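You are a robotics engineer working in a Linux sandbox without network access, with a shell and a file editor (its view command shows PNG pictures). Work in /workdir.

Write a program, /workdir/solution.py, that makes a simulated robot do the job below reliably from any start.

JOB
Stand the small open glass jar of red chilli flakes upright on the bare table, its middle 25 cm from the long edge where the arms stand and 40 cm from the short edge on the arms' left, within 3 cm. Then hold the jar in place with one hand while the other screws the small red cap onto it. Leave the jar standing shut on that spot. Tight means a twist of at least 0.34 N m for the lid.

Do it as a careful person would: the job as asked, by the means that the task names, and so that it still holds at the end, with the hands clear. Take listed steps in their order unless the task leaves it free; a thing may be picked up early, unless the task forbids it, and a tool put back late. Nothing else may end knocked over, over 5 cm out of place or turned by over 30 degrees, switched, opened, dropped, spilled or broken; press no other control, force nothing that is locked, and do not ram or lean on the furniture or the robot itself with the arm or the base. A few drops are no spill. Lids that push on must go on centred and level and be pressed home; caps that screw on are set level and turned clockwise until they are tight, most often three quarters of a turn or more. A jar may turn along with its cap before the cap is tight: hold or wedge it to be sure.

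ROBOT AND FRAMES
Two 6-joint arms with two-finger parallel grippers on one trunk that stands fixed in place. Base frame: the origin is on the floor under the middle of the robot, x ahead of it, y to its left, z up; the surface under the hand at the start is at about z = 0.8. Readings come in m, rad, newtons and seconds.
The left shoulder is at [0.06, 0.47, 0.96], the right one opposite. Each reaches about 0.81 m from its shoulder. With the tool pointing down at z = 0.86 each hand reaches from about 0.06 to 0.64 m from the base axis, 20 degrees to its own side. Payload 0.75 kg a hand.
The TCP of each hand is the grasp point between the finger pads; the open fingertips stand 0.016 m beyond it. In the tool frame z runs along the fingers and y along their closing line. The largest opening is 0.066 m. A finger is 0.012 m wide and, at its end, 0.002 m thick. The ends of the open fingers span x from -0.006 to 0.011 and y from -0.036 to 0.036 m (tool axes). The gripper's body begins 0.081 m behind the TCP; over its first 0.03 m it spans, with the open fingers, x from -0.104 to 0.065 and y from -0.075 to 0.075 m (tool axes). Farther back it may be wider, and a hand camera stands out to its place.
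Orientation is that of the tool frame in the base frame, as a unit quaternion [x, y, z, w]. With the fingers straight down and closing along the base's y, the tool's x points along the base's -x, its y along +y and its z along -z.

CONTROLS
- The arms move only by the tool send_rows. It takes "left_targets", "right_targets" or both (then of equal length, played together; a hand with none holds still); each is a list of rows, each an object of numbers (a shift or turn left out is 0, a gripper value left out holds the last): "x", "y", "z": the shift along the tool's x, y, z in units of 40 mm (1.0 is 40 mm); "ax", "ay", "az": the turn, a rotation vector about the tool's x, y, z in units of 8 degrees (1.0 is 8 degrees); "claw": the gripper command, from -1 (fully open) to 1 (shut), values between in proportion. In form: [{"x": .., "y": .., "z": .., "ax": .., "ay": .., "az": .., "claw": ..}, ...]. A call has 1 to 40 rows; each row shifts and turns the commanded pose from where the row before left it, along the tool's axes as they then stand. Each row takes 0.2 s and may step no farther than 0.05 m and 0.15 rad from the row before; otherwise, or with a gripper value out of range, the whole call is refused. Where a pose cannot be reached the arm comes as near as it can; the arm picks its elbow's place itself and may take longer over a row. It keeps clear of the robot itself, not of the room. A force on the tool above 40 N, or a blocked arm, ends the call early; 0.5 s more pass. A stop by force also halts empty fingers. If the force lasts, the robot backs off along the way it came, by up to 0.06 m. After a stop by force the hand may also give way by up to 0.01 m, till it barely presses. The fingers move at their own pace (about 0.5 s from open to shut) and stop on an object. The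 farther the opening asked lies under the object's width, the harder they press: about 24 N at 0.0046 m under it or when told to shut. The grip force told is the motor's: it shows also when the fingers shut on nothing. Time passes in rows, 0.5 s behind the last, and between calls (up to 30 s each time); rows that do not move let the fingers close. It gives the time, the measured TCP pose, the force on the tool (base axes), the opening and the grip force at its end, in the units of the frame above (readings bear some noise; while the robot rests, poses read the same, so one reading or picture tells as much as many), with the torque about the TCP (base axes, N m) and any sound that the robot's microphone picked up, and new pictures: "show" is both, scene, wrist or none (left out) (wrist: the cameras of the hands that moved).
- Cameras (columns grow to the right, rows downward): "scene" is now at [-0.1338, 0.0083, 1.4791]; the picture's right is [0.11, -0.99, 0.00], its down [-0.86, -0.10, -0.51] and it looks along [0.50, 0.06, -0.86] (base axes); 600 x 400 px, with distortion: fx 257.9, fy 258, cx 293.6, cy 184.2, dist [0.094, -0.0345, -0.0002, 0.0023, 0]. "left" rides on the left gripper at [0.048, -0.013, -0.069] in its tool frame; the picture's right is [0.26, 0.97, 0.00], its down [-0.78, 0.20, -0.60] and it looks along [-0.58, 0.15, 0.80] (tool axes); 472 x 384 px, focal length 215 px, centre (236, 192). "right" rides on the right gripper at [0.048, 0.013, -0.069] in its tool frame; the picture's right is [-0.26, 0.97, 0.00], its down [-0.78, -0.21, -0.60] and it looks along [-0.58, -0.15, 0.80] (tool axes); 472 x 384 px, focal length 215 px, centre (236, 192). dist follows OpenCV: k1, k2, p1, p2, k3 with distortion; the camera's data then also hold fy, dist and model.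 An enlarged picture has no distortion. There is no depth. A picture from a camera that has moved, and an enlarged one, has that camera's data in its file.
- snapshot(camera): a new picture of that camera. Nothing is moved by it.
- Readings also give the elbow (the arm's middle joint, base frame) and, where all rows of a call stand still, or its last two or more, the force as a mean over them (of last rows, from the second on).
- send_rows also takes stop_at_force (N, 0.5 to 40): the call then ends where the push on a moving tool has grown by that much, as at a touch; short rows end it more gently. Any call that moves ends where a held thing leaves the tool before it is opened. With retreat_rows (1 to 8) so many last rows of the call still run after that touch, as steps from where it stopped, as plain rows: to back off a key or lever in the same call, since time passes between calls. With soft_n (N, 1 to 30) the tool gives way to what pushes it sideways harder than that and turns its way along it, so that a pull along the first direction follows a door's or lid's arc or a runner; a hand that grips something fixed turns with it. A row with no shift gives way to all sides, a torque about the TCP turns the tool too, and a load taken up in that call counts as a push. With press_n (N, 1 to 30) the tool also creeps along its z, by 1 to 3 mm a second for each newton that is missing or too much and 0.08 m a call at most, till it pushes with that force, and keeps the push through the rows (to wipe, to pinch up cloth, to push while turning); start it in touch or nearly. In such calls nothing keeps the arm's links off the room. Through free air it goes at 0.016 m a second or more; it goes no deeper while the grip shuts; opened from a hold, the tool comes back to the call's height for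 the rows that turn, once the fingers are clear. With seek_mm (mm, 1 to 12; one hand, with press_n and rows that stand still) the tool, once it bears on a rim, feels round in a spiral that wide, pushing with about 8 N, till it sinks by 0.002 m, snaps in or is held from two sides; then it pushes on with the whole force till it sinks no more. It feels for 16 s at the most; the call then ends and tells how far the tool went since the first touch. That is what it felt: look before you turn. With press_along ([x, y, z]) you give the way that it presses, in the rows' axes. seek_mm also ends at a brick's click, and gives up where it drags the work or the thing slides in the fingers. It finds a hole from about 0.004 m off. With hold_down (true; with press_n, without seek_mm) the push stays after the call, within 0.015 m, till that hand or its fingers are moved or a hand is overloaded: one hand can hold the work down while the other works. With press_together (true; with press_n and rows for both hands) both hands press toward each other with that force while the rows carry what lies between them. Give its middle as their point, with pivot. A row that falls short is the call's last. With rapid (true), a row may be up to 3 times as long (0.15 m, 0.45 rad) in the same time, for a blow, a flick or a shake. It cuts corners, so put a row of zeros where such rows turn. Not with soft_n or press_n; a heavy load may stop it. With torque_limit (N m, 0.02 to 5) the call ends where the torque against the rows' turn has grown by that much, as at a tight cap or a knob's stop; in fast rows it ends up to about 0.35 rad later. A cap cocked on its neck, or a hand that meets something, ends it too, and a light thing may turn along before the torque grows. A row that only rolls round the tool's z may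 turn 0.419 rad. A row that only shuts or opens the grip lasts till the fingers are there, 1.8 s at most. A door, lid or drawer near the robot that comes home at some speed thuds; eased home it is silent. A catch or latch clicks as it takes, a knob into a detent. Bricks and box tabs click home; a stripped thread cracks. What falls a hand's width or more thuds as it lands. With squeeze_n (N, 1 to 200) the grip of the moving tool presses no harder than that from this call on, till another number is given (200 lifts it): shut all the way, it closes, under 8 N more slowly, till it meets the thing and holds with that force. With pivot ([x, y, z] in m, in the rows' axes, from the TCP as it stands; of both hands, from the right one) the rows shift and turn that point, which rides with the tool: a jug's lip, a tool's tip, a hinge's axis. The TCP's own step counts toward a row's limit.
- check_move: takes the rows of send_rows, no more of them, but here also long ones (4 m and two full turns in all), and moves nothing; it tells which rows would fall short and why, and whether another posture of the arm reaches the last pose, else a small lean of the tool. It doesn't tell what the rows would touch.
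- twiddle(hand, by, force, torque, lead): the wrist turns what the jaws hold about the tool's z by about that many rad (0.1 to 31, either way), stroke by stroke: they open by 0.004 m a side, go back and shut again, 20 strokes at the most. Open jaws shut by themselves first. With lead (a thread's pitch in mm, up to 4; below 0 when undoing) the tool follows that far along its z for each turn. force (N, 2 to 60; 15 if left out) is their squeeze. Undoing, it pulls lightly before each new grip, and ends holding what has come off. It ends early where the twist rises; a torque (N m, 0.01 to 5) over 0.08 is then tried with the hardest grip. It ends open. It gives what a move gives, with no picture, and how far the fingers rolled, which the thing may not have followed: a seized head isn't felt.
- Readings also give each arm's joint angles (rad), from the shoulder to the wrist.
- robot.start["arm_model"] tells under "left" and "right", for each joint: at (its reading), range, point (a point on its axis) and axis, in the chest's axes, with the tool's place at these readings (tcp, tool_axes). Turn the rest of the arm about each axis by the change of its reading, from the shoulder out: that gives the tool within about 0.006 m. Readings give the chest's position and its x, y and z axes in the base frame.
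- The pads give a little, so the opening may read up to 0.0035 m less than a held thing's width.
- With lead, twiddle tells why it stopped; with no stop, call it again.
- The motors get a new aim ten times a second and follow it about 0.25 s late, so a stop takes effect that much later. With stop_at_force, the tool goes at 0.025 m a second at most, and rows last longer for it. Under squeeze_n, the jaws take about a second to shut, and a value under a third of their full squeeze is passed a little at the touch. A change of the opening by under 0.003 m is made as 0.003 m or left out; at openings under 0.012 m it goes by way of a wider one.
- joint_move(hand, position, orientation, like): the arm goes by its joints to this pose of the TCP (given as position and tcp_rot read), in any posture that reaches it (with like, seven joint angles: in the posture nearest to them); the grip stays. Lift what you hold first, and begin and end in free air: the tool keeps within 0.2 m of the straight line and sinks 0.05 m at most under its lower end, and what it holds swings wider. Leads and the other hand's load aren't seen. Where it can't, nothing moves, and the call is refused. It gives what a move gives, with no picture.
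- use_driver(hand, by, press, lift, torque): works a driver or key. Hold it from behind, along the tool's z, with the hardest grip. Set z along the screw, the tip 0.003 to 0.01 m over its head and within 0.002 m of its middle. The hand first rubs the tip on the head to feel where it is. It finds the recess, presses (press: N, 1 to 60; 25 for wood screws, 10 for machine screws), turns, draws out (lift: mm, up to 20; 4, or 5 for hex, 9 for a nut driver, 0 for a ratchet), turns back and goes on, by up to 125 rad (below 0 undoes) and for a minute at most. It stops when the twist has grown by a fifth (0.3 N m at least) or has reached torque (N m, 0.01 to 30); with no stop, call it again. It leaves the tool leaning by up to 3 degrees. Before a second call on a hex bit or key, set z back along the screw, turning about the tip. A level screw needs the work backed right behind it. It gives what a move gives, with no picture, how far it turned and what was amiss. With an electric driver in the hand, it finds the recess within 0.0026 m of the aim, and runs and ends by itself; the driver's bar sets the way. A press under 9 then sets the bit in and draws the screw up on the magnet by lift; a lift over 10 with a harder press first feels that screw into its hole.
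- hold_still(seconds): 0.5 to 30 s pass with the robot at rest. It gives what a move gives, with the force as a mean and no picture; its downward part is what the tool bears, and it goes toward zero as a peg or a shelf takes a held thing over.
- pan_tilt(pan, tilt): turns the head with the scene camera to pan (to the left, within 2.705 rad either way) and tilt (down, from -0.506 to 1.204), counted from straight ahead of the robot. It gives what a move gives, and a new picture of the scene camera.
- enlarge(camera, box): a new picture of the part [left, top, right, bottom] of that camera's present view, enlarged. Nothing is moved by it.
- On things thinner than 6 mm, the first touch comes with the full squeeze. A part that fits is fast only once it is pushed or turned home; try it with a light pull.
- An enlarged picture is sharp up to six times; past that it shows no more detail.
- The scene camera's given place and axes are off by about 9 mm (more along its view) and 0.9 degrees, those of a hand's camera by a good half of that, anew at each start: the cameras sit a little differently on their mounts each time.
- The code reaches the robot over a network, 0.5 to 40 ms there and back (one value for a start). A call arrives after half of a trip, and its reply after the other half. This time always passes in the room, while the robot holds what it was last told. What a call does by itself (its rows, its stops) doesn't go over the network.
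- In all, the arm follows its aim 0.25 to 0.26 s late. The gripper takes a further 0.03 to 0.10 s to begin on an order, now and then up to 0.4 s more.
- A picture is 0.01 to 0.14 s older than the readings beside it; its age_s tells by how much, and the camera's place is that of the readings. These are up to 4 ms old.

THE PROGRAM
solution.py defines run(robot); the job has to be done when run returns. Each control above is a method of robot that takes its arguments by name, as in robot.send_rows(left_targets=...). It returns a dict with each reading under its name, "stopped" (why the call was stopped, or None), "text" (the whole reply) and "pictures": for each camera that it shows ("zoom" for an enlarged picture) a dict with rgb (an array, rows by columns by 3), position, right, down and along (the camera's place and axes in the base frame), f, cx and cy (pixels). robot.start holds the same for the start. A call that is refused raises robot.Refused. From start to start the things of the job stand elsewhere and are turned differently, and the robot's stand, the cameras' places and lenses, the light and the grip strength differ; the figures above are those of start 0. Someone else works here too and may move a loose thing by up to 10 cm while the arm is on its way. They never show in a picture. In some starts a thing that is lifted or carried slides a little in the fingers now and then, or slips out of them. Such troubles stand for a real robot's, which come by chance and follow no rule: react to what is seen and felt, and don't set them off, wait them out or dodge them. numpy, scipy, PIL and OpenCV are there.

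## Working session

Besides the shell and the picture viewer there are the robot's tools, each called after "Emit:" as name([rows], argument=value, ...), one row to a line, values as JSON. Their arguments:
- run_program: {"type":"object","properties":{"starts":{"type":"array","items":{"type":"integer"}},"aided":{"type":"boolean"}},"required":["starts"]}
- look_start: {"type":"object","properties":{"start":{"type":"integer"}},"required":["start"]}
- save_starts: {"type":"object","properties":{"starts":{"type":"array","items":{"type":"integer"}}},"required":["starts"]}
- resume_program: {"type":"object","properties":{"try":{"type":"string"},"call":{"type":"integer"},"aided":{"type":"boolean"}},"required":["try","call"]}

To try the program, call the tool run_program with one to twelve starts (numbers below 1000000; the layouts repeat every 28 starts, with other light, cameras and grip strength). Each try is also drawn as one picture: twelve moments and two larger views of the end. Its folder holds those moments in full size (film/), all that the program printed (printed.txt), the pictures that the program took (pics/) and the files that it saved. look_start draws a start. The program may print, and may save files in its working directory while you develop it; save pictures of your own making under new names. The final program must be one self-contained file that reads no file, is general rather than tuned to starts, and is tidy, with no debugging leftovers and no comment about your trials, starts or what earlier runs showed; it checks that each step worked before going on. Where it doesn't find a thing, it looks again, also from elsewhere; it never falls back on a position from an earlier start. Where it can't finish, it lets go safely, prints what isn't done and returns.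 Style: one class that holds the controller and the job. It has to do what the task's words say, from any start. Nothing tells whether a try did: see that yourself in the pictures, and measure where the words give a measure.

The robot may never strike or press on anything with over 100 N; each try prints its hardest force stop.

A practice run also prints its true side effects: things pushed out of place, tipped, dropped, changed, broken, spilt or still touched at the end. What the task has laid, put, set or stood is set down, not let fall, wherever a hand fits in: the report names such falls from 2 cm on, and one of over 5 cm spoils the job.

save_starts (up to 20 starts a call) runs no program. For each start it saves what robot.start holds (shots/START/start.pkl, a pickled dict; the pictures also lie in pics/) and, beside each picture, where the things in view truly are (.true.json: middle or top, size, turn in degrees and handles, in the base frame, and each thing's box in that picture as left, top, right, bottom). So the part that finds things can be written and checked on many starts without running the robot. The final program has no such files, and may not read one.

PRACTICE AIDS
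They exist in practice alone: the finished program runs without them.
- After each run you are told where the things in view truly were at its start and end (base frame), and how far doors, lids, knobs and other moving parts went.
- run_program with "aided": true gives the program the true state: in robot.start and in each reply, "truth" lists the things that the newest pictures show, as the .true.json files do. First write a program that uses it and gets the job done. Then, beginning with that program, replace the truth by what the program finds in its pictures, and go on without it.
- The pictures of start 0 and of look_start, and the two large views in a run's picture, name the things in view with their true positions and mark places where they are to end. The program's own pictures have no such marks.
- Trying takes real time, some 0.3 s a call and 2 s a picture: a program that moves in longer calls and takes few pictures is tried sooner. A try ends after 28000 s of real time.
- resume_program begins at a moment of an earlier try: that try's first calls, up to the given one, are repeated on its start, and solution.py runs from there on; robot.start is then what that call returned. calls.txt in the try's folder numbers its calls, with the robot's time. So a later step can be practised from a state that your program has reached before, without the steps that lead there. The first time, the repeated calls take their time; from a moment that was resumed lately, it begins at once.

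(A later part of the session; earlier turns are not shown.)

Emit:
run_program(starts=[1024,1025,1026,1027,1028,1029,1030,1031,1032,1033,1034,1035])

```text
start 1024: the program ran to its end; ended at 242 s after 196 calls; force stops 0; side effects: none; picture: runs/045_start1024/film.png
truly, at the start (base frame, m): spice jar middle [0.39, -0.126, 0.858], turned -90.0 degrees; lid middle [0.35, 0.02, 0.809], turned -90.0 degrees; cereal bowl middle [0.39, -0.126, 0.834], turned -90.0 degrees; kitchen scale tare button middle [0.524, 0.29, 0.819], slid to -0.0 (shut 0.0, open 0.002)
truly, at the end (base frame, m): spice jar middle [0.461, 0.091, 0.85], turned -88.0 degrees; plank table top [0.77, -0.44, 0.8], turned -90.0 degrees; kitchen scale tare button middle [0.524, 0.29, 0.819], slid to -0.0 (shut 0.0, open 0.002); lid middle [0.461, 0.091, 0.895], turned 50.0 degrees; kitchen scale middle [0.61, 0.345, 0.809], turned -90.0 degrees
truly, parts that move: kitchen scale tare button slides from 0 (shut) to 2 (open) mm: -0 at the start, -0 to -0 on the way, -0 at the end
The jar stands shut on its spot.

start 1025: the program ran to its end; ended at 239 s after 193 calls; force stops 0; side effects: none; picture: runs/045_start1025/film.png
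truly, at the start (base frame, m): spice jar middle [0.336, -0.16, 0.858], turned -90.0 degrees; lid middle [0.35, 0.02, 0.809], turned -90.0 degrees; cereal bowl middle [0.336, -0.16, 0.834], turned -90.0 degrees; onion piece middle [0.658, -0.309, 0.82], turned 47.0 degrees
truly, at the end (base frame, m): spice jar middle [0.459, 0.082, 0.85], turned -90.0 degrees; plank table top [0.77, -0.44, 0.8], turned -90.0 degrees; kitchen scale tare button middle [0.524, 0.29, 0.819], slid to -0.0 (shut 0.0, open 0.002); cereal bowl middle [0.336, -0.16, 0.834], turned -90.0 degrees; kitchen scale middle [0.61, 0.345, 0.809], turned -90.0 degrees
truly, parts that move: kitchen scale tare button slides from 0 (shut) to 2 (open) mm: -0 at the start, -0 to -0 on the way, -0 at the end
The jar stands shut on its spot.

start 1026: the program ran to its end; ended at 241 s after 198 calls; force stops 0; side effects: none; picture: runs/045_start1026/film.png
truly, at the start (base frame, m): spice jar middle [0.39, -0.2, 0.858], turned -90.0 degrees; plank table top [0.77, -0.44, 0.8], turned -90.0 degrees; lid middle [0.35, 0.02, 0.809], turned -90.0 degrees; cereal bowl middle [0.39, -0.2, 0.834], turned -90.0 degrees; onion piece middle [0.63, -0.336, 0.82], turned -145.0 degrees; onion piece middle [0.64, -0.331, 0.82], turned 49.0 degrees; onion piece middle [0.646, -0.358, 0.822], turned -90.0 degrees; onion piece middle [0.653, -0.35, 0.822], turned -90.0 degrees; onion piece middle [0.658, -0.309, 0.82], turned 47.0 degrees; onion piece middle [0.66, -0.327, 0.82], turned -90.0 degrees; onion piece middle [0.663, -0.344, 0.822], turned -90.0 degrees; onion piece middle [0.665, -0.387, 0.83], turned -87.0 degrees; onion piece middle [0.674, -0.336, 0.822], turned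 -90.0 degrees; onion piece middle [0.66, -0.392, 0.822], turned -90.0 degrees; onion piece middle [0.671, -0.375, 0.829], turned -89.0 degrees; onion piece middle [0.681, -0.305, 0.82], turned -149.0 degrees
truly, at the end (base frame, m): spice jar middle [0.457, 0.088, 0.85], turned -77.0 degrees; plank table top [0.77, -0.44, 0.8], turned -90.0 degrees; cereal bowl middle [0.39, -0.2, 0.834], turned -90.0 degrees; kitchen scale tare button middle [0.524, 0.29, 0.819], slid to -0.0 (shut 0.0, open 0.002)
truly, parts that move: kitchen scale tare button slides from 0 (shut) to 2 (open) mm: -0 at the start, -0 to -0 on the way, -0 at the end
The jar stands shut on its spot.

start 1027: the program ran to its end; ended at 244 s after 206 calls; force stops 0; side effects: none; picture: runs/045_start1027/film.png
truly, at the start (base frame, m): spice jar middle [0.433, -0.16, 0.858], turned -90.0 degrees; lid middle [0.35, 0.02, 0.809], turned -90.0 degrees; cereal bowl middle [0.433, -0.16, 0.834], turned -90.0 degrees
truly, at the end (base frame, m): spice jar middle [0.455, 0.088, 0.85], turned -89.0 degrees; plank table top [0.77, -0.44, 0.8], turned -90.0 degrees; kitchen scale tare button middle [0.524, 0.29, 0.819], slid to -0.0 (shut 0.0, open 0.002); cereal bowl middle [0.433, -0.16, 0.834], turned -90.0 degrees; kitchen scale middle [0.61, 0.345, 0.809], turned -90.0 degrees
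truly, parts that move: kitchen scale tare button slides from 0 (shut) to 2 (open) mm: -0 at the start, -0 to -0 on the way, -0 at the end
The jar stands shut on its spot.

start 1028: the program ran to its end; ended at 266 s after 216 calls; force stops 0; side effects: none; picture: runs/045_start1028/film.png
truly, at the start (base frame, m): spice jar middle [0.39, -0.219, 0.858], turned -90.0 degrees; plank table top [0.77, -0.39, 0.8], turned -90.0 degrees; lid middle [0.35, 0.07, 0.809], turned -90.0 degrees; cereal bowl middle [0.39, -0.219, 0.834], turned -90.0 degrees
truly, at the end (base frame, m): spice jar middle [0.462, 0.133, 0.85], turned -76.0 degrees; plank table top [0.77, -0.39, 0.8], turned -90.0 degrees; cereal bowl middle [0.39, -0.219, 0.834], turned -90.0 degrees; lid middle [0.462, 0.133, 0.895], turned 0.0 degrees
truly, parts that move: kitchen scale tare button slides from 0 (shut) to 2 (open) mm: -0 at the start, -0 to -0 on the way, -0 at the end
Setback: the jar has slid in the fingers.
The jar stands shut on its spot.

start 1029: the program ran to its end; ended at 251 s after 205 calls; force stops 0; side effects: none; picture: runs/045_start1029/film.png
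truly, at the start (base frame, m): spice jar middle [0.44, -0.066, 0.858], turned -90.0 degrees; lid middle [0.4, 0.07, 0.809], turned -90.0 degrees; cereal bowl middle [0.44, -0.066, 0.834], turned -90.0 degrees; onion piece middle [0.69, -0.281, 0.82], turned 49.0 degrees; onion piece middle [0.696, -0.308, 0.822], turned -90.0 degrees; onion piece middle [0.708, -0.259, 0.82], turned 47.0 degrees; onion piece middle [0.71, -0.277, 0.82], turned -90.0 degrees; onion piece middle [0.731, -0.255, 0.82], turned -149.0 degrees; onion piece middle [0.715, -0.337, 0.83], turned -87.0 degrees; onion piece middle [0.71, -0.342, 0.822], turned -90.0 degrees; onion piece middle [0.721, -0.325, 0.829], turned -89.0 degrees; onion piece middle [0.713, -0.381, 0.822], turned -90.0 degrees; onion piece middle [0.756, -0.249, 0.821], turned -90.0 degrees; onion piece middle [0.753, -0.301, 0.833], turned -84.0 degrees; onion piece middle [0.765, -0.267, 0.83], turned -86.0 degrees
truly, at the end (base frame, m): spice jar middle [0.491, 0.142, 0.85], turned -70.0 degrees; lid middle [0.491, 0.142, 0.895], turned -79.0 degrees; kitchen scale tare button middle [0.574, 0.34, 0.819], slid to -0.0 (shut 0.0, open 0.002)
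truly, parts that move: kitchen scale tare button slides from 0 (shut) to 2 (open) mm: -0 at the start, -0 to -0 on the way, -0 at the end
The jar stands shut on its spot.

start 1030: the program ran to its end; ended at 233 s after 184 calls; force stops 0; side effects: none; picture: runs/045_start1030/film.png
truly, at the start (base frame, m): spice jar middle [0.39, -0.277, 0.858], turned -90.0 degrees; plank table top [0.77, -0.39, 0.8], turned -90.0 degrees; lid middle [0.35, 0.07, 0.809], turned -90.0 degrees; cereal bowl middle [0.39, -0.277, 0.834], turned -90.0 degrees; onion piece middle [0.64, -0.282, 0.82], turned 49.0 degrees; onion piece middle [0.646, -0.308, 0.822], turned -90.0 degrees; onion piece middle [0.658, -0.259, 0.82], turned 47.0 degrees; onion piece middle [0.659, -0.277, 0.82], turned -90.0 degrees; onion piece middle [0.681, -0.256, 0.82], turned -149.0 degrees; onion piece middle [0.663, -0.381, 0.822], turned -90.0 degrees; onion piece middle [0.703, -0.301, 0.833], turned -84.0 degrees
truly, at the end (base frame, m): spice jar middle [0.456, 0.127, 0.85], turned -67.0 degrees; plank table top [0.77, -0.39, 0.8], turned -90.0 degrees; cereal bowl middle [0.39, -0.277, 0.834], turned -90.0 degrees; kitchen scale tare button middle [0.524, 0.34, 0.819], slid to -0.0 (shut 0.0, open 0.002); lid middle [0.456, 0.127, 0.895], turned 2.0 degrees; kitchen scale middle [0.61, 0.395, 0.809], turned -90.0 degrees
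truly, parts that move: kitchen scale tare button slides from 0 (shut) to 2 (open) mm: -0 at the start, -0 to -0 on the way, -0 at the end
The jar stands shut on its spot.

start 1031: the program ran to its end; ended at 241 s after 205 calls; force stops 0; side effects: none; picture: runs/045_start1031/film.png
truly, at the start (base frame, m): spice jar middle [0.39, -0.294, 0.858], turned -90.0 degrees; plank table top [0.77, -0.44, 0.8], turned -90.0 degrees; lid middle [0.35, 0.02, 0.809], turned -90.0 degrees; cereal bowl middle [0.39, -0.294, 0.834], turned -90.0 degrees
truly, at the end (base frame, m): spice jar middle [0.457, 0.088, 0.85], turned -62.0 degrees; plank table top [0.77, -0.44, 0.8], turned -90.0 degrees; cereal bowl middle [0.39, -0.294, 0.834], turned -90.0 degrees; kitchen scale tare button middle [0.524, 0.29, 0.819], slid to -0.0 (shut 0.0, open 0.002); kitchen scale middle [0.61, 0.345, 0.809], turned -90.0 degrees; lid middle [0.457, 0.088, 0.895], turned -10.0 degrees
truly, parts that move: kitchen scale tare button slides from 0 (shut) to 2 (open) mm: -0 at the start, -0 to -0 on the way, -0 at the end
The jar stands shut on its spot.

start 1032: the program ran to its end; ended at 234 s after 191 calls; force stops 0; side effects: none; picture: runs/045_start1032/film.png
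truly, at the start (base frame, m): spice jar middle [0.455, -0.16, 0.858], turned -90.0 degrees; plank table top [0.77, -0.44, 0.8], turned -90.0 degrees; lid middle [0.35, 0.02, 0.809], turned -90.0 degrees; cereal bowl middle [0.455, -0.16, 0.834], turned -90.0 degrees; kitchen scale tare button middle [0.524, 0.29, 0.819], slid to -0.0 (shut 0.0, open 0.002); onion piece middle [0.64, -0.332, 0.82], turned 49.0 degrees; onion piece middle [0.646, -0.358, 0.822], turned -90.0 degrees; onion piece middle [0.658, -0.309, 0.82], turned 47.0 degrees; onion piece middle [0.659, -0.327, 0.82], turned -90.0 degrees
truly, at the end (base frame, m): spice jar middle [0.452, 0.09, 0.85], turned -76.0 degrees; plank table top [0.77, -0.44, 0.8], turned -90.0 degrees; kitchen scale tare button middle [0.524, 0.29, 0.819], slid to -0.0 (shut 0.0, open 0.002); cereal bowl middle [0.455, -0.16, 0.834], turned -90.0 degrees
truly, parts that move: kitchen scale tare button slides from 0 (shut) to 2 (open) mm: -0 at the start, -0 to -0 on the way, -0 at the end
The jar stands shut on its spot.

start 1033: the program ran to its end; ended at 241 s after 192 calls; force stops 0; side effects: none; picture: runs/045_start1033/film.png
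truly, at the start (base frame, m): spice jar middle [0.39, -0.258, 0.858], turned -90.0 degrees; plank table top [0.77, -0.39, 0.8], turned -90.0 degrees; lid middle [0.35, 0.07, 0.809], turned -90.0 degrees; cereal bowl middle [0.39, -0.258, 0.834], turned -90.0 degrees; onion piece middle [0.63, -0.286, 0.82], turned -145.0 degrees; onion piece middle [0.646, -0.308, 0.822], turned -90.0 degrees; onion piece middle [0.64, -0.281, 0.82], turned 49.0 degrees; onion piece middle [0.665, -0.337, 0.83], turned -87.0 degrees; onion piece middle [0.653, -0.3, 0.822], turned -90.0 degrees; onion piece middle [0.66, -0.342, 0.822], turned -90.0 degrees; onion piece middle [0.663, -0.381, 0.822], turned -90.0 degrees; onion piece middle [0.671, -0.325, 0.829], turned -89.0 degrees; onion piece middle [0.66, -0.277, 0.82], turned -90.0 degrees; onion piece middle [0.658, -0.259, 0.82], turned 47.0 degrees; onion piece middle [0.69, -0.361, 0.832], turned -91.0 degrees; onion piece middle [0.703, -0.301, 0.833], turned -84.0 degrees
truly, at the end (base frame, m): spice jar middle [0.46, 0.134, 0.85], turned -70.0 degrees; plank table top [0.77, -0.39, 0.8], turned -90.0 degrees; cereal bowl middle [0.39, -0.258, 0.834], turned -90.0 degrees; kitchen scale tare button middle [0.524, 0.34, 0.819], slid to -0.0 (shut 0.0, open 0.002); lid middle [0.46, 0.134, 0.895], turned -2.0 degrees
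truly, parts that move: kitchen scale tare button slides from 0 (shut) to 2 (open) mm: -0 at the start, -0 to -0 on the way, -0 at the end
The jar stands shut on its spot.

start 1034: the program ran to its end; ended at 251 s after 212 calls; force stops 0; side effects: none; picture: runs/045_start1034/film.png
truly, at the start (base frame, m): spice jar middle [0.44, -0.291, 0.858], turned -90.0 degrees; plank table top [0.82, -0.39, 0.8], turned -90.0 degrees; cereal bowl middle [0.44, -0.291, 0.834], turned -90.0 degrees; lid middle [0.4, 0.07, 0.809], turned -90.0 degrees; onion piece middle [0.68, -0.286, 0.82], turned -145.0 degrees; onion piece middle [0.69, -0.281, 0.82], turned 49.0 degrees; onion piece middle [0.696, -0.308, 0.822], turned -90.0 degrees; onion piece middle [0.71, -0.277, 0.82], turned -90.0 degrees; onion piece middle [0.715, -0.337, 0.83], turned -87.0 degrees; onion piece middle [0.708, -0.259, 0.82], turned 47.0 degrees; onion piece middle [0.71, -0.342, 0.822], turned -90.0 degrees; onion piece middle [0.713, -0.381, 0.822], turned -90.0 degrees; onion piece middle [0.731, -0.255, 0.82], turned -149.0 degrees; onion piece middle [0.74, -0.361, 0.832], turned -91.0 degrees; onion piece middle [0.736, -0.24, 0.82], turned -33.0 degrees; onion piece middle [0.753, -0.301, 0.833], turned -84.0 degrees
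truly, at the end (base frame, m): spice jar middle [0.494, 0.139, 0.85], turned -50.0 degrees; plank table top [0.82, -0.39, 0.8], turned -90.0 degrees; cereal bowl middle [0.44, -0.291, 0.834], turned -90.0 degrees; kitchen scale tare button middle [0.574, 0.34, 0.819], slid to -0.0 (shut 0.0, open 0.002); lid middle [0.494, 0.139, 0.895], turned 15.0 degrees
truly, parts that move: kitchen scale tare button slides from 0 (shut) to 2 (open) mm: -0 at the start, -0 to -0 on the way, -0 at the end
The jar stands shut on its spot.

start 1035: the program ran to its end; ended at 272 s after 219 calls; force stops 0; side effects: none; picture: runs/045_start1035/film.png
truly, at the start (base frame, m): spice jar middle [0.39, -0.119, 0.858], turned -90.0 degrees; plank table top [0.77, -0.44, 0.8], turned -90.0 degrees; lid middle [0.35, 0.02, 0.809], turned -90.0 degrees; cereal bowl middle [0.39, -0.119, 0.834], turned -90.0 degrees; kitchen scale tare button middle [0.524, 0.29, 0.819], slid to -0.0 (shut 0.0, open 0.002)
truly, at the end (base frame, m): spice jar middle [0.457, 0.086, 0.85], turned -79.0 degrees; plank table top [0.77, -0.44, 0.8], turned -90.0 degrees; kitchen scale tare button middle [0.524, 0.29, 0.819], slid to -0.0 (shut 0.0, open 0.002)
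truly, parts that move: kitchen scale tare button slides from 0 (shut) to 2 (open) mm: -0 at the start, -0 to -0 on the way, -0 at the end
Setback: the jar has slid in the fingers.
The jar stands shut on its spot.
```

```bash
cd /workdir; python - <<'E'
import glob,cv2,numpy as np
tiles=[]
for s in range(1024,1036):
    f=sorted(glob.glob(f'runs/045_start{s}/pics/*zoom*.png'))[-1]
    im=cv2.imread(f); h,w=im.shape[:2]
    im=im[:, w//2-150:w//2+150]
    im=cv2.resize(im,(300,400))
    cv2.putText(im,str(s),(5,25),0,0.8,(0,255,0),2)
    tiles.append(im)
cv2.imwrite('dev/final045.png',np.vstack([np.hstack(tiles[:6]),np.hstack(tiles[6:])]))
E
for s in 1024 1025 1028 1035; do tail -n 3 runs/045_start$s/calls.txt | cut -c1-200; done; ls runs/045_start1025
```

```text
194 241.3 s enlarge
195 241.3 s enlarge
196 241.5 s enlarge
191 239.2 s enlarge
192 239.3 s enlarge
193 239.4 s enlarge
214 265.6 s enlarge
215 265.7 s enlarge
216 265.9 s enlarge
217 271.6 s enlarge
218 271.6 s enlarge
219 271.8 s enlarge
calls.txt
film
film.png
pics
printed.txt
solution.py
```

View /workdir/dev/final045.png

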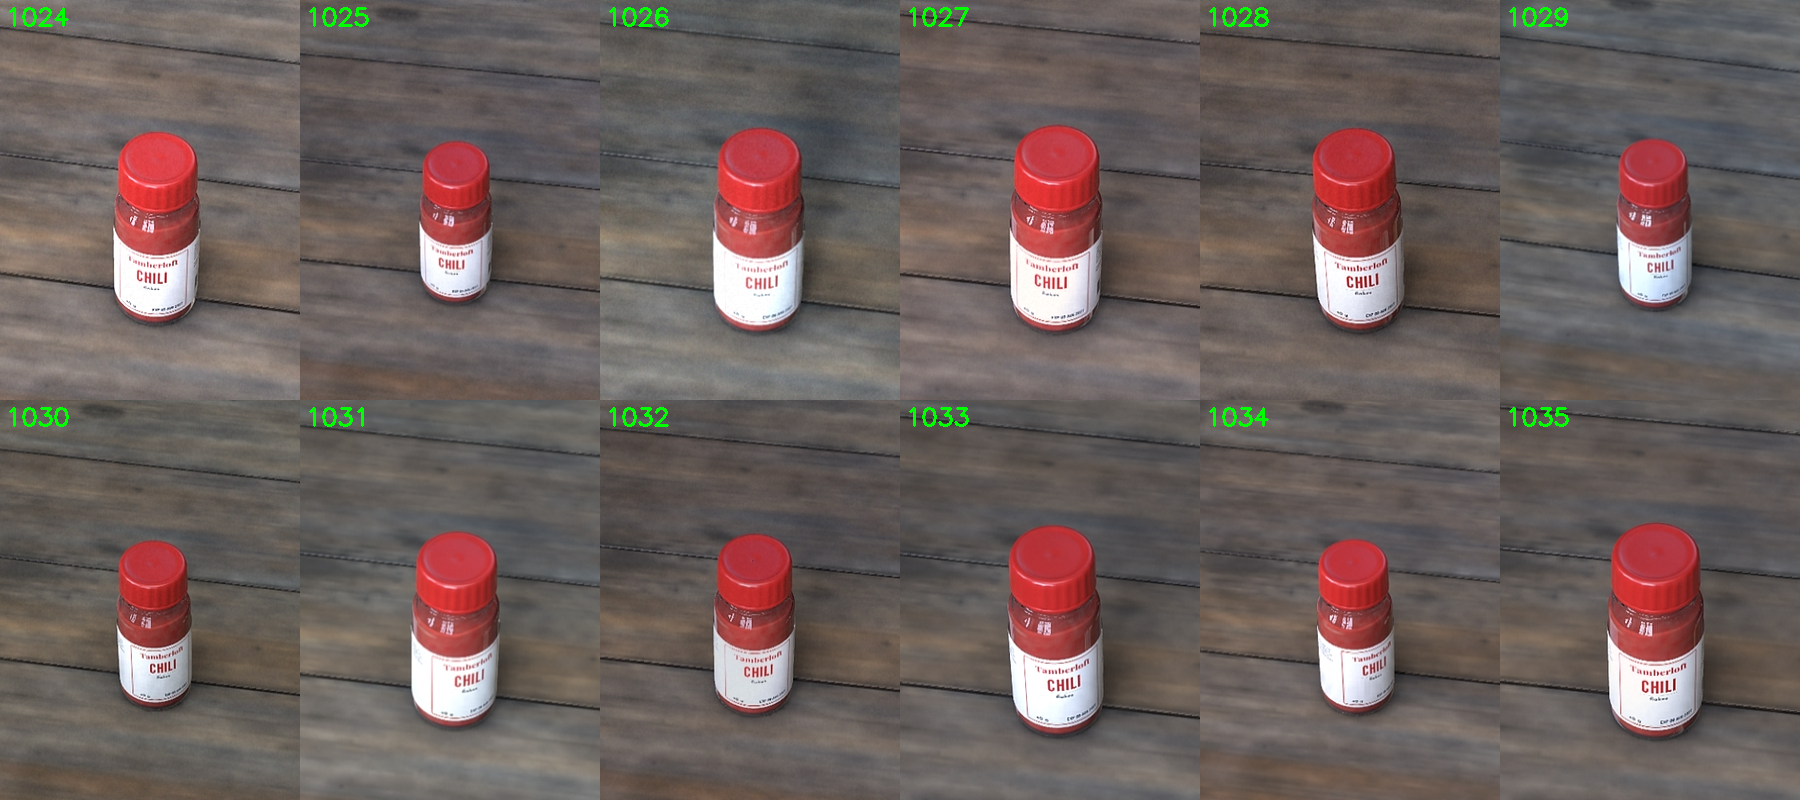

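View /workdir/runs/045_start1035/film.png

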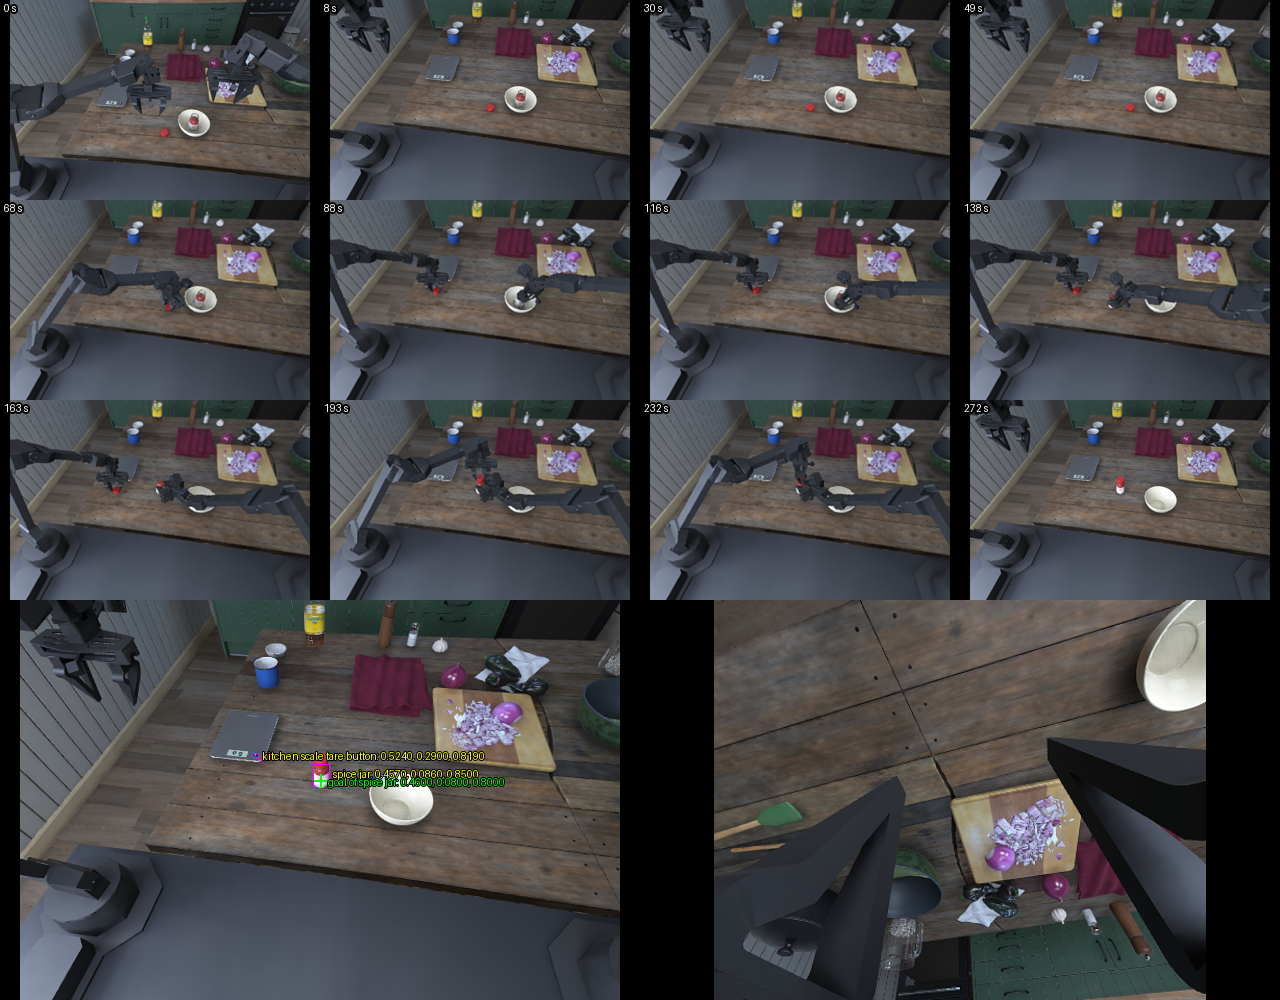

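Emit:
run_program(starts=[1036,1037,1038,1039,1040,1041,1042,1043,1044,1045,1046,1047])

```text
start 1036: the program ran to its end; ended at 258 s after 217 calls; force stops 0; side effects: none; picture: runs/046_start1036/film.png
truly, at the start (base frame, m): spice jar middle [0.39, -0.19, 0.858], turned -90.0 degrees; cereal bowl middle [0.39, -0.19, 0.834], turned -90.0 degrees; lid middle [0.35, 0.07, 0.809], turned -90.0 degrees; onion piece middle [0.64, -0.281, 0.82], turned 49.0 degrees; onion piece middle [0.646, -0.308, 0.822], turned -90.0 degrees; onion piece middle [0.658, -0.259, 0.82], turned 47.0 degrees; onion piece middle [0.66, -0.277, 0.82], turned -90.0 degrees; onion piece middle [0.663, -0.294, 0.822], turned -90.0 degrees; onion piece middle [0.674, -0.286, 0.822], turned -90.0 degrees; onion piece middle [0.665, -0.337, 0.83], turned -87.0 degrees; onion piece middle [0.681, -0.255, 0.82], turned -149.0 degrees; onion piece middle [0.671, -0.325, 0.829], turned -89.0 degrees; onion piece middle [0.66, -0.342, 0.822], turned -90.0 degrees; onion piece middle [0.663, -0.381, 0.822], turned -90.0 degrees; onion piece middle [0.703, -0.301, 0.833], turned -84.0 degrees; onion piece middle [0.706, -0.249, 0.821], turned -90.0 degrees
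truly, at the end (base frame, m): spice jar middle [0.459, 0.128, 0.85], turned -75.0 degrees; plank table top [0.77, -0.39, 0.8], turned -90.0 degrees; kitchen scale tare button middle [0.524, 0.34, 0.819], slid to -0.0 (shut 0.0, open 0.002); cereal bowl middle [0.39, -0.19, 0.834], turned -90.0 degrees; lid middle [0.459, 0.128, 0.895], turned 0.0 degrees; kitchen scale middle [0.61, 0.395, 0.809], turned -90.0 degrees
truly, parts that move: kitchen scale tare button slides from 0 (shut) to 2 (open) mm: -0 at the start, -0 to -0 on the way, -0 at the end
The jar stands shut on its spot.

start 1037: the program ran to its end; ended at 258 s after 207 calls; force stops 0; side effects: none; picture: runs/046_start1037/film.png
truly, at the start (base frame, m): spice jar middle [0.39, -0.162, 0.858], turned -90.0 degrees; cereal bowl middle [0.39, -0.162, 0.834], turned -90.0 degrees; lid middle [0.35, 0.07, 0.809], turned -90.0 degrees; onion piece middle [0.629, -0.286, 0.82], turned -145.0 degrees; onion piece middle [0.64, -0.282, 0.82], turned 49.0 degrees; onion piece middle [0.658, -0.259, 0.82], turned 47.0 degrees; onion piece middle [0.646, -0.308, 0.822], turned -90.0 degrees; onion piece middle [0.659, -0.277, 0.82], turned -90.0 degrees; onion piece middle [0.653, -0.301, 0.822], turned -90.0 degrees; onion piece middle [0.663, -0.294, 0.822], turned -90.0 degrees; onion piece middle [0.674, -0.286, 0.822], turned -90.0 degrees; onion piece middle [0.681, -0.256, 0.82], turned -149.0 degrees; onion piece middle [0.67, -0.326, 0.829], turned -89.0 degrees; onion piece middle [0.665, -0.338, 0.83], turned -87.0 degrees; onion piece middle [0.66, -0.342, 0.822], turned -90.0 degrees; onion piece middle [0.706, -0.249, 0.821], turned -90.0 degrees
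truly, at the end (base frame, m): spice jar middle [0.46, 0.133, 0.85], turned -79.0 degrees; plank table top [0.77, -0.39, 0.8], turned -90.0 degrees; kitchen scale tare button middle [0.524, 0.34, 0.819], slid to -0.0 (shut 0.0, open 0.002); lid middle [0.46, 0.133, 0.895], turned 16.0 degrees; cereal bowl middle [0.39, -0.162, 0.834], turned -90.0 degrees; kitchen scale middle [0.61, 0.395, 0.809], turned -90.0 degrees
truly, parts that move: kitchen scale tare button slides from 0 (shut) to 2 (open) mm: -0 at the start, -0 to -0 on the way, -0 at the end
Setback: the jar has slid in the fingers.
The jar stands shut on its spot.

start 1038: the program ran to its end; ended at 243 s after 201 calls; force stops 0; side effects: none; picture: runs/046_start1038/film.png
truly, at the start (base frame, m): spice jar middle [0.39, -0.223, 0.858], turned -90.0 degrees; plank table top [0.77, -0.39, 0.8], turned -90.0 degrees; lid middle [0.35, 0.07, 0.809], turned -90.0 degrees; cereal bowl middle [0.39, -0.223, 0.834], turned -90.0 degrees; onion piece middle [0.629, -0.286, 0.82], turned -145.0 degrees; onion piece middle [0.64, -0.282, 0.82], turned 49.0 degrees; onion piece middle [0.646, -0.308, 0.822], turned -90.0 degrees; onion piece middle [0.665, -0.338, 0.83], turned -87.0 degrees; onion piece middle [0.66, -0.342, 0.822], turned -90.0 degrees; onion piece middle [0.659, -0.277, 0.82], turned -90.0 degrees; onion piece middle [0.658, -0.259, 0.82], turned 47.0 degrees; onion piece middle [0.67, -0.326, 0.829], turned -89.0 degrees; onion piece middle [0.663, -0.381, 0.822], turned -90.0 degrees; onion piece middle [0.69, -0.361, 0.832], turned -91.0 degrees; onion piece middle [0.681, -0.256, 0.82], turned -149.0 degrees; onion piece middle [0.709, -0.326,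 0.836], turned -92.0 degrees
truly, at the end (base frame, m): spice jar middle [0.462, 0.133, 0.85], turned -72.0 degrees; plank table top [0.77, -0.39, 0.8], turned -90.0 degrees; cereal bowl middle [0.39, -0.223, 0.834], turned -90.0 degrees; kitchen scale tare button middle [0.524, 0.34, 0.819], slid to -0.0 (shut 0.0, open 0.002); lid middle [0.462, 0.133, 0.895], turned 0.0 degrees; kitchen scale middle [0.61, 0.395, 0.809], turned -90.0 degrees
truly, parts that move: kitchen scale tare button slides from 0 (shut) to 2 (open) mm: -0 at the start, -0 to -0 on the way, -0 at the end
The jar stands shut on its spot.

start 1039: the program ran to its end; ended at 240 s after 197 calls; force stops 0; side effects: none; picture: runs/046_start1039/film.png
truly, at the start (base frame, m): spice jar middle [0.388, -0.16, 0.858], turned -90.0 degrees; plank table top [0.82, -0.44, 0.8], turned -90.0 degrees; lid middle [0.4, 0.02, 0.809], turned -90.0 degrees; cereal bowl middle [0.388, -0.16, 0.834], turned -90.0 degrees; kitchen scale tare button middle [0.574, 0.29, 0.819], slid to -0.0 (shut 0.0, open 0.002)
truly, at the end (base frame, m): spice jar middle [0.504, 0.091, 0.85], turned -84.0 degrees; plank table top [0.82, -0.44, 0.8], turned -90.0 degrees; cereal bowl middle [0.388, -0.16, 0.834], turned -90.0 degrees
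truly, parts that move: kitchen scale tare button slides from 0 (shut) to 2 (open) mm: -0 at the start, -0 to -0 on the way, -0 at the end
The jar stands shut on its spot.

start 1040: the program ran to its end; ended at 241 s after 195 calls; force stops 0; side effects: none; picture: runs/046_start1040/film.png
truly, at the start (base frame, m): spice jar middle [0.44, -0.261, 0.858], turned -90.0 degrees; lid middle [0.4, 0.07, 0.809], turned -90.0 degrees; cereal bowl middle [0.44, -0.261, 0.834], turned -90.0 degrees; onion piece middle [0.69, -0.282, 0.82], turned 49.0 degrees; onion piece middle [0.696, -0.264, 0.819], turned -131.0 degrees; onion piece middle [0.696, -0.308, 0.822], turned -90.0 degrees
truly, at the end (base frame, m): spice jar middle [0.499, 0.136, 0.85], turned -65.0 degrees; cereal bowl middle [0.44, -0.261, 0.834], turned -90.0 degrees; kitchen scale tare button middle [0.574, 0.34, 0.819], slid to -0.0 (shut 0.0, open 0.002); lid middle [0.499, 0.136, 0.895], turned 0.0 degrees
truly, parts that move: kitchen scale tare button slides from 0 (shut) to 2 (open) mm: -0 at the start, -0 to -0 on the way, -0 at the end
The jar stands shut on its spot.

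start 1041: the program ran to its end; ended at 231 s after 183 calls; force stops 0; side effects: none; picture: runs/046_start1041/film.png
truly, at the start (base frame, m): spice jar middle [0.39, -0.174, 0.858], turned -90.0 degrees; lid middle [0.35, 0.07, 0.809], turned -90.0 degrees; cereal bowl middle [0.39, -0.174, 0.834], turned -90.0 degrees; onion piece middle [0.64, -0.282, 0.82], turned 49.0 degrees; onion piece middle [0.658, -0.259, 0.82], turned 47.0 degrees; onion piece middle [0.646, -0.308, 0.822], turned -90.0 degrees; kitchen scale middle [0.61, 0.395, 0.809], turned -90.0 degrees
truly, at the end (base frame, m): spice jar middle [0.464, 0.132, 0.85], turned -76.0 degrees; plank table top [0.77, -0.39, 0.8], turned -90.0 degrees; kitchen scale tare button middle [0.524, 0.34, 0.819], slid to -0.0 (shut 0.0, open 0.002); lid middle [0.464, 0.132, 0.895], turned 15.0 degrees; cereal bowl middle [0.39, -0.174, 0.834], turned -90.0 degrees; kitchen scale middle [0.61, 0.395, 0.809], turned -90.0 degrees
truly, parts that move: kitchen scale tare button slides from 0 (shut) to 2 (open) mm: -0 at the start, -0 to -0 on the way, -0 at the end
The jar stands shut on its spot.

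start 1042: the program ran to its end; ended at 250 s after 205 calls; force stops 0; side effects: none; picture: runs/046_start1042/film.png
truly, at the start (base frame, m): spice jar middle [0.44, -0.253, 0.858], turned -90.0 degrees; plank table top [0.82, -0.39, 0.8], turned -90.0 degrees; cereal bowl middle [0.44, -0.253, 0.834], turned -90.0 degrees; lid middle [0.4, 0.07, 0.809], turned -90.0 degrees; onion piece middle [0.68, -0.286, 0.82], turned -145.0 degrees; onion piece middle [0.696, -0.308, 0.822], turned -90.0 degrees; onion piece middle [0.69, -0.281, 0.82], turned 49.0 degrees; onion piece middle [0.703, -0.3, 0.822], turned -90.0 degrees; onion piece middle [0.696, -0.263, 0.819], turned -131.0 degrees; onion piece middle [0.715, -0.337, 0.83], turned -87.0 degrees; onion piece middle [0.71, -0.342, 0.822], turned -90.0 degrees; onion piece middle [0.713, -0.381, 0.822], turned -90.0 degrees; onion piece middle [0.721, -0.325, 0.829], turned -89.0 degrees; onion piece middle [0.71, -0.277, 0.82], turned -90.0 degrees; onion piece middle [0.708, -0.259, 0.82], turned 47.0 degrees; onion piece middle [0.74, -0.361, 0.832], turned -91.0 degrees
truly, at the end (base frame, m): spice jar middle [0.499, 0.129, 0.85], turned -77.0 degrees; plank table top [0.82, -0.39, 0.8], turned -90.0 degrees; cereal bowl middle [0.44, -0.253, 0.834], turned -90.0 degrees; lid middle [0.499, 0.129, 0.895], turned 9.0 degrees
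truly, parts that move: kitchen scale tare button slides from 0 (shut) to 2 (open) mm: -0 at the start, -0 to -0 on the way, -0 at the end
The jar stands shut on its spot.

start 1043: the program ran to its end; ended at 246 s after 208 calls; force stops 0; side effects: none; picture: runs/046_start1043/film.png
truly, at the start (base frame, m): spice jar middle [0.316, -0.11, 0.858], turned -90.0 degrees; lid middle [0.4, 0.07, 0.809], turned -90.0 degrees; cereal bowl middle [0.316, -0.11, 0.834], turned -90.0 degrees; kitchen scale tare button middle [0.574, 0.34, 0.819], slid to -0.0 (shut 0.0, open 0.002)
truly, at the end (base frame, m): spice jar middle [0.502, 0.141, 0.85], turned -92.0 degrees; plank table top [0.82, -0.39, 0.8], turned -90.0 degrees; kitchen scale tare button middle [0.574, 0.34, 0.819], slid to -0.0 (shut 0.0, open 0.002); lid middle [0.502, 0.141, 0.895], turned -3.0 degrees
truly, parts that move: kitchen scale tare button slides from 0 (shut) to 2 (open) mm: -0 at the start, -0 to -0 on the way, -0 at the end
The jar stands shut on its spot.

start 1044: the program ran to its end; ended at 231 s after 184 calls; force stops 0; side effects: none; picture: runs/046_start1044/film.png
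truly, at the start (base frame, m): spice jar middle [0.42, -0.16, 0.858], turned -90.0 degrees; plank table top [0.77, -0.44, 0.8], turned -90.0 degrees; cereal bowl middle [0.42, -0.16, 0.834], turned -90.0 degrees; lid middle [0.35, 0.02, 0.809], turned -90.0 degrees; onion piece middle [0.64, -0.331, 0.82], turned 49.0 degrees; onion piece middle [0.658, -0.309, 0.82], turned 47.0 degrees; onion piece middle [0.66, -0.327, 0.82], turned -90.0 degrees; onion piece middle [0.646, -0.358, 0.822], turned -90.0 degrees; onion piece middle [0.663, -0.344, 0.822], turned -90.0 degrees; onion piece middle [0.681, -0.305, 0.82], turned -149.0 degrees; onion piece middle [0.674, -0.336, 0.822], turned -90.0 degrees; onion piece middle [0.671, -0.375, 0.829], turned -89.0 degrees; onion piece middle [0.665, -0.387, 0.83], turned -87.0 degrees; onion piece middle [0.706, -0.299, 0.821], turned -90.0 degrees; onion piece middle [0.66, -0.392, 0.822], turned -90.0 degrees; onion piece middle [0.715, -0.317, 0.83], turned -86.0 degrees
truly, at the end (base frame, m): spice jar middle [0.451, 0.083, 0.85], turned -77.0 degrees; plank table top [0.77, -0.44, 0.8], turned -90.0 degrees; cereal bowl middle [0.42, -0.16, 0.834], turned -90.0 degrees; kitchen scale middle [0.61, 0.345, 0.809], turned -90.0 degrees
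truly, parts that move: kitchen scale tare button slides from 0 (shut) to 2 (open) mm: -0 at the start, -0 to -0 on the way, -0 at the end
The jar stands shut on its spot.

start 1045: the program ran to its end; ended at 262 s after 236 calls; force stops 0; side effects: none; picture: runs/046_start1045/film.png
truly, at the start (base frame, m): spice jar middle [0.39, -0.268, 0.858], turned -90.0 degrees; plank table top [0.77, -0.44, 0.8], turned -90.0 degrees; lid middle [0.35, 0.02, 0.809], turned -90.0 degrees; cereal bowl middle [0.39, -0.268, 0.834], turned -90.0 degrees; onion piece middle [0.646, -0.358, 0.822], turned -90.0 degrees; onion piece middle [0.663, -0.431, 0.822], turned -90.0 degrees; onion piece middle [0.67, -0.376, 0.829], turned -89.0 degrees; onion piece middle [0.69, -0.411, 0.832], turned -91.0 degrees; onion piece middle [0.658, -0.309, 0.82], turned 47.0 degrees; onion piece middle [0.71, -0.394, 0.836], turned -92.0 degrees; onion piece middle [0.709, -0.376, 0.836], turned -92.0 degrees; onion piece middle [0.715, -0.317, 0.83], turned -86.0 degrees; onion piece middle [0.728, -0.438, 0.831], turned -91.0 degrees; kitchen scale middle [0.61, 0.345, 0.809], turned -90.0 degrees
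truly, at the end (base frame, m): spice jar middle [0.46, 0.09, 0.85], turned -69.0 degrees; plank table top [0.77, -0.44, 0.8], turned -90.0 degrees; cereal bowl middle [0.39, -0.268, 0.834], turned -90.0 degrees; kitchen scale tare button middle [0.524, 0.29, 0.819], slid to -0.0 (shut 0.0, open 0.002); kitchen scale middle [0.61, 0.345, 0.809], turned -90.0 degrees; lid middle [0.46, 0.09, 0.895], turned 0.0 degrees
truly, parts that move: kitchen scale tare button slides from 0 (shut) to 2 (open) mm: -0 at the start, -0 to -0 on the way, -0 at the end
The jar stands shut on its spot.

start 1046: the program ran to its end; ended at 224 s after 182 calls; force stops 0; side effects: none; picture: runs/046_start1046/film.png
truly, at the start (base frame, m): spice jar middle [0.44, -0.236, 0.858], turned -90.0 degrees; cereal bowl middle [0.44, -0.236, 0.834], turned -90.0 degrees; lid middle [0.4, 0.07, 0.809], turned -90.0 degrees; onion piece middle [0.696, -0.308, 0.822], turned -90.0 degrees; onion piece middle [0.708, -0.259, 0.82], turned 47.0 degrees; onion piece middle [0.713, -0.381, 0.822], turned -90.0 degrees
truly, at the end (base frame, m): spice jar middle [0.492, 0.136, 0.85], turned -69.0 degrees; cereal bowl middle [0.44, -0.236, 0.834], turned -90.0 degrees; kitchen scale tare button middle [0.574, 0.34, 0.819], slid to -0.0 (shut 0.0, open 0.002); lid middle [0.492, 0.136, 0.895], turned 14.0 degrees
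truly, parts that move: kitchen scale tare button slides from 0 (shut) to 2 (open) mm: -0 at the start, -0 to -0 on the way, -0 at the end
The jar stands shut on its spot.

start 1047: the program ran to its end; ended at 242 s after 190 calls; force stops 0; side effects: none; picture: runs/046_start1047/film.png
truly, at the start (base frame, m): spice jar middle [0.264, -0.11, 0.858], turned -90.0 degrees; lid middle [0.35, 0.07, 0.809], turned -90.0 degrees; cereal bowl middle [0.264, -0.11, 0.834], turned -90.0 degrees; onion piece middle [0.629, -0.286, 0.82], turned -145.0 degrees; onion piece middle [0.64, -0.282, 0.82], turned 49.0 degrees; onion piece middle [0.658, -0.259, 0.82], turned 47.0 degrees; onion piece middle [0.646, -0.308, 0.822], turned -90.0 degrees; onion piece middle [0.659, -0.277, 0.82], turned -90.0 degrees; onion piece middle [0.663, -0.294, 0.822], turned -90.0 degrees; onion piece middle [0.674, -0.286, 0.822], turned -90.0 degrees; onion piece middle [0.681, -0.256, 0.82], turned -149.0 degrees; onion piece middle [0.665, -0.338, 0.83], turned -87.0 degrees; onion piece middle [0.67, -0.326, 0.829], turned -89.0 degrees; onion piece middle [0.66, -0.342, 0.822], turned -90.0 degrees; onion piece middle [0.706, -0.249, 0.821], turned -90.0 degrees; onion piece middle [0.703, -0.301, 0.833], turned -84.0 degrees
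truly, at the end (base frame, m): spice jar middle [0.47, 0.131, 0.85], turned -102.0 degrees; plank table top [0.77, -0.39, 0.8], turned -90.0 degrees; kitchen scale tare button middle [0.524, 0.34, 0.819], slid to -0.0 (shut 0.0, open 0.002); lid middle [0.47, 0.131, 0.895], turned -3.0 degrees; kitchen scale middle [0.61, 0.395, 0.809], turned -90.0 degrees
truly, parts that move: kitchen scale tare button slides from 0 (shut) to 2 (open) mm: -0 at the start, -0 to -0 on the way, -0 at the end
The jar stands shut on its spot.
```

```bash
cd /workdir; cmp solution.py dev/main.py && cmp solution.py runs/046_start1047/solution.py && echo "solution.py is the tried version"; python - <<'E'
import glob,cv2,numpy as np
tiles=[]
for s in range(1036,1048):
    f=sorted(glob.glob(f'runs/046_start{s}/pics/*zoom*.png'))[-1]
    im=cv2.imread(f); h,w=im.shape[:2]
    im=im[:, w//2-150:w//2+150]
    im=cv2.resize(im,(300,400))
    cv2.putText(im,str(s),(5,25),0,0.8,(0,255,0),2)
    tiles.append(im)
cv2.imwrite('dev/final046.png',np.vstack([np.hstack(tiles[:6]),np.hstack(tiles[6:])]))
end={1024:(.461,.091,.46,.08),1025:(.459,.082,.46,.08),1026:(.457,.088,.46,.08),1027:(.455,.088,.46,.08),1028:(.462,.133,.46,.13),1029:(.491,.142,.51,.13),1030:(.456,.127,.46,.13),1031:(.457,.088,.46,.08),1032:(.452,.09,.46,.08),1033:(.46,.134,.46,.13),1034:(.494,.139,.51,.13),1035:(.457,.086,.46,.08),
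1036:(.459,.128,.46,.13),1037:(.46,.133,.46,.13),1038:(.462,.133,.46,.13),1039:(.504,.091,.51,.08),1040:(.499,.136,.51,.13),1041:(.464,.132,.46,.13),1042:(.499,.129,.51,.13),1043:(.502,.141,.51,.13),1044:(.451,.083,.46,.08),1045:(.46,.09,.46,.08),1046:(.492,.136,.51,.13),1047:(.47,.131,.46,.13)}
print({k:round(1e3*np.hypot(a-c,b-d),1) for k,(a,b,c,d) in end.items()})
E
grep -H Setback runs/04[56]_start*/printed.txt
```

```text
solution.py is the tried version
{1024: np.float64(11.0), 1025: np.float64(2.2), 1026: np.float64(8.5), 1027: np.float64(9.4), 1028: np.float64(3.6), 1029: np.float64(22.5), 1030: np.float64(5.0), 1031: np.float64(8.5), 1032: np.float64(12.8), 1033: np.float64(4.0), 1034: np.float64(18.4), 1035: np.float64(6.7), 1036: np.float64(2.2), 1037: np.float64(3.0), 1038: np.float64(3.6), 1039: np.float64(12.5), 1040: np.float64(12.5), 1041: np.float64(4.5), 1042: np.float64(11.0), 1043: np.float64(13.6), 1044: np.float64(9.5), 1045: np.float64(10.0), 1046: np.float64(19.0), 1047: np.float64(10.0)}
runs/045_start1028/printed.txt:Setback: the jar has slid in the fingers.
runs/045_start1035/printed.txt:Setback: the jar has slid in the fingers.
runs/046_start1037/printed.txt:Setback: the jar has slid in the fingers.
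```

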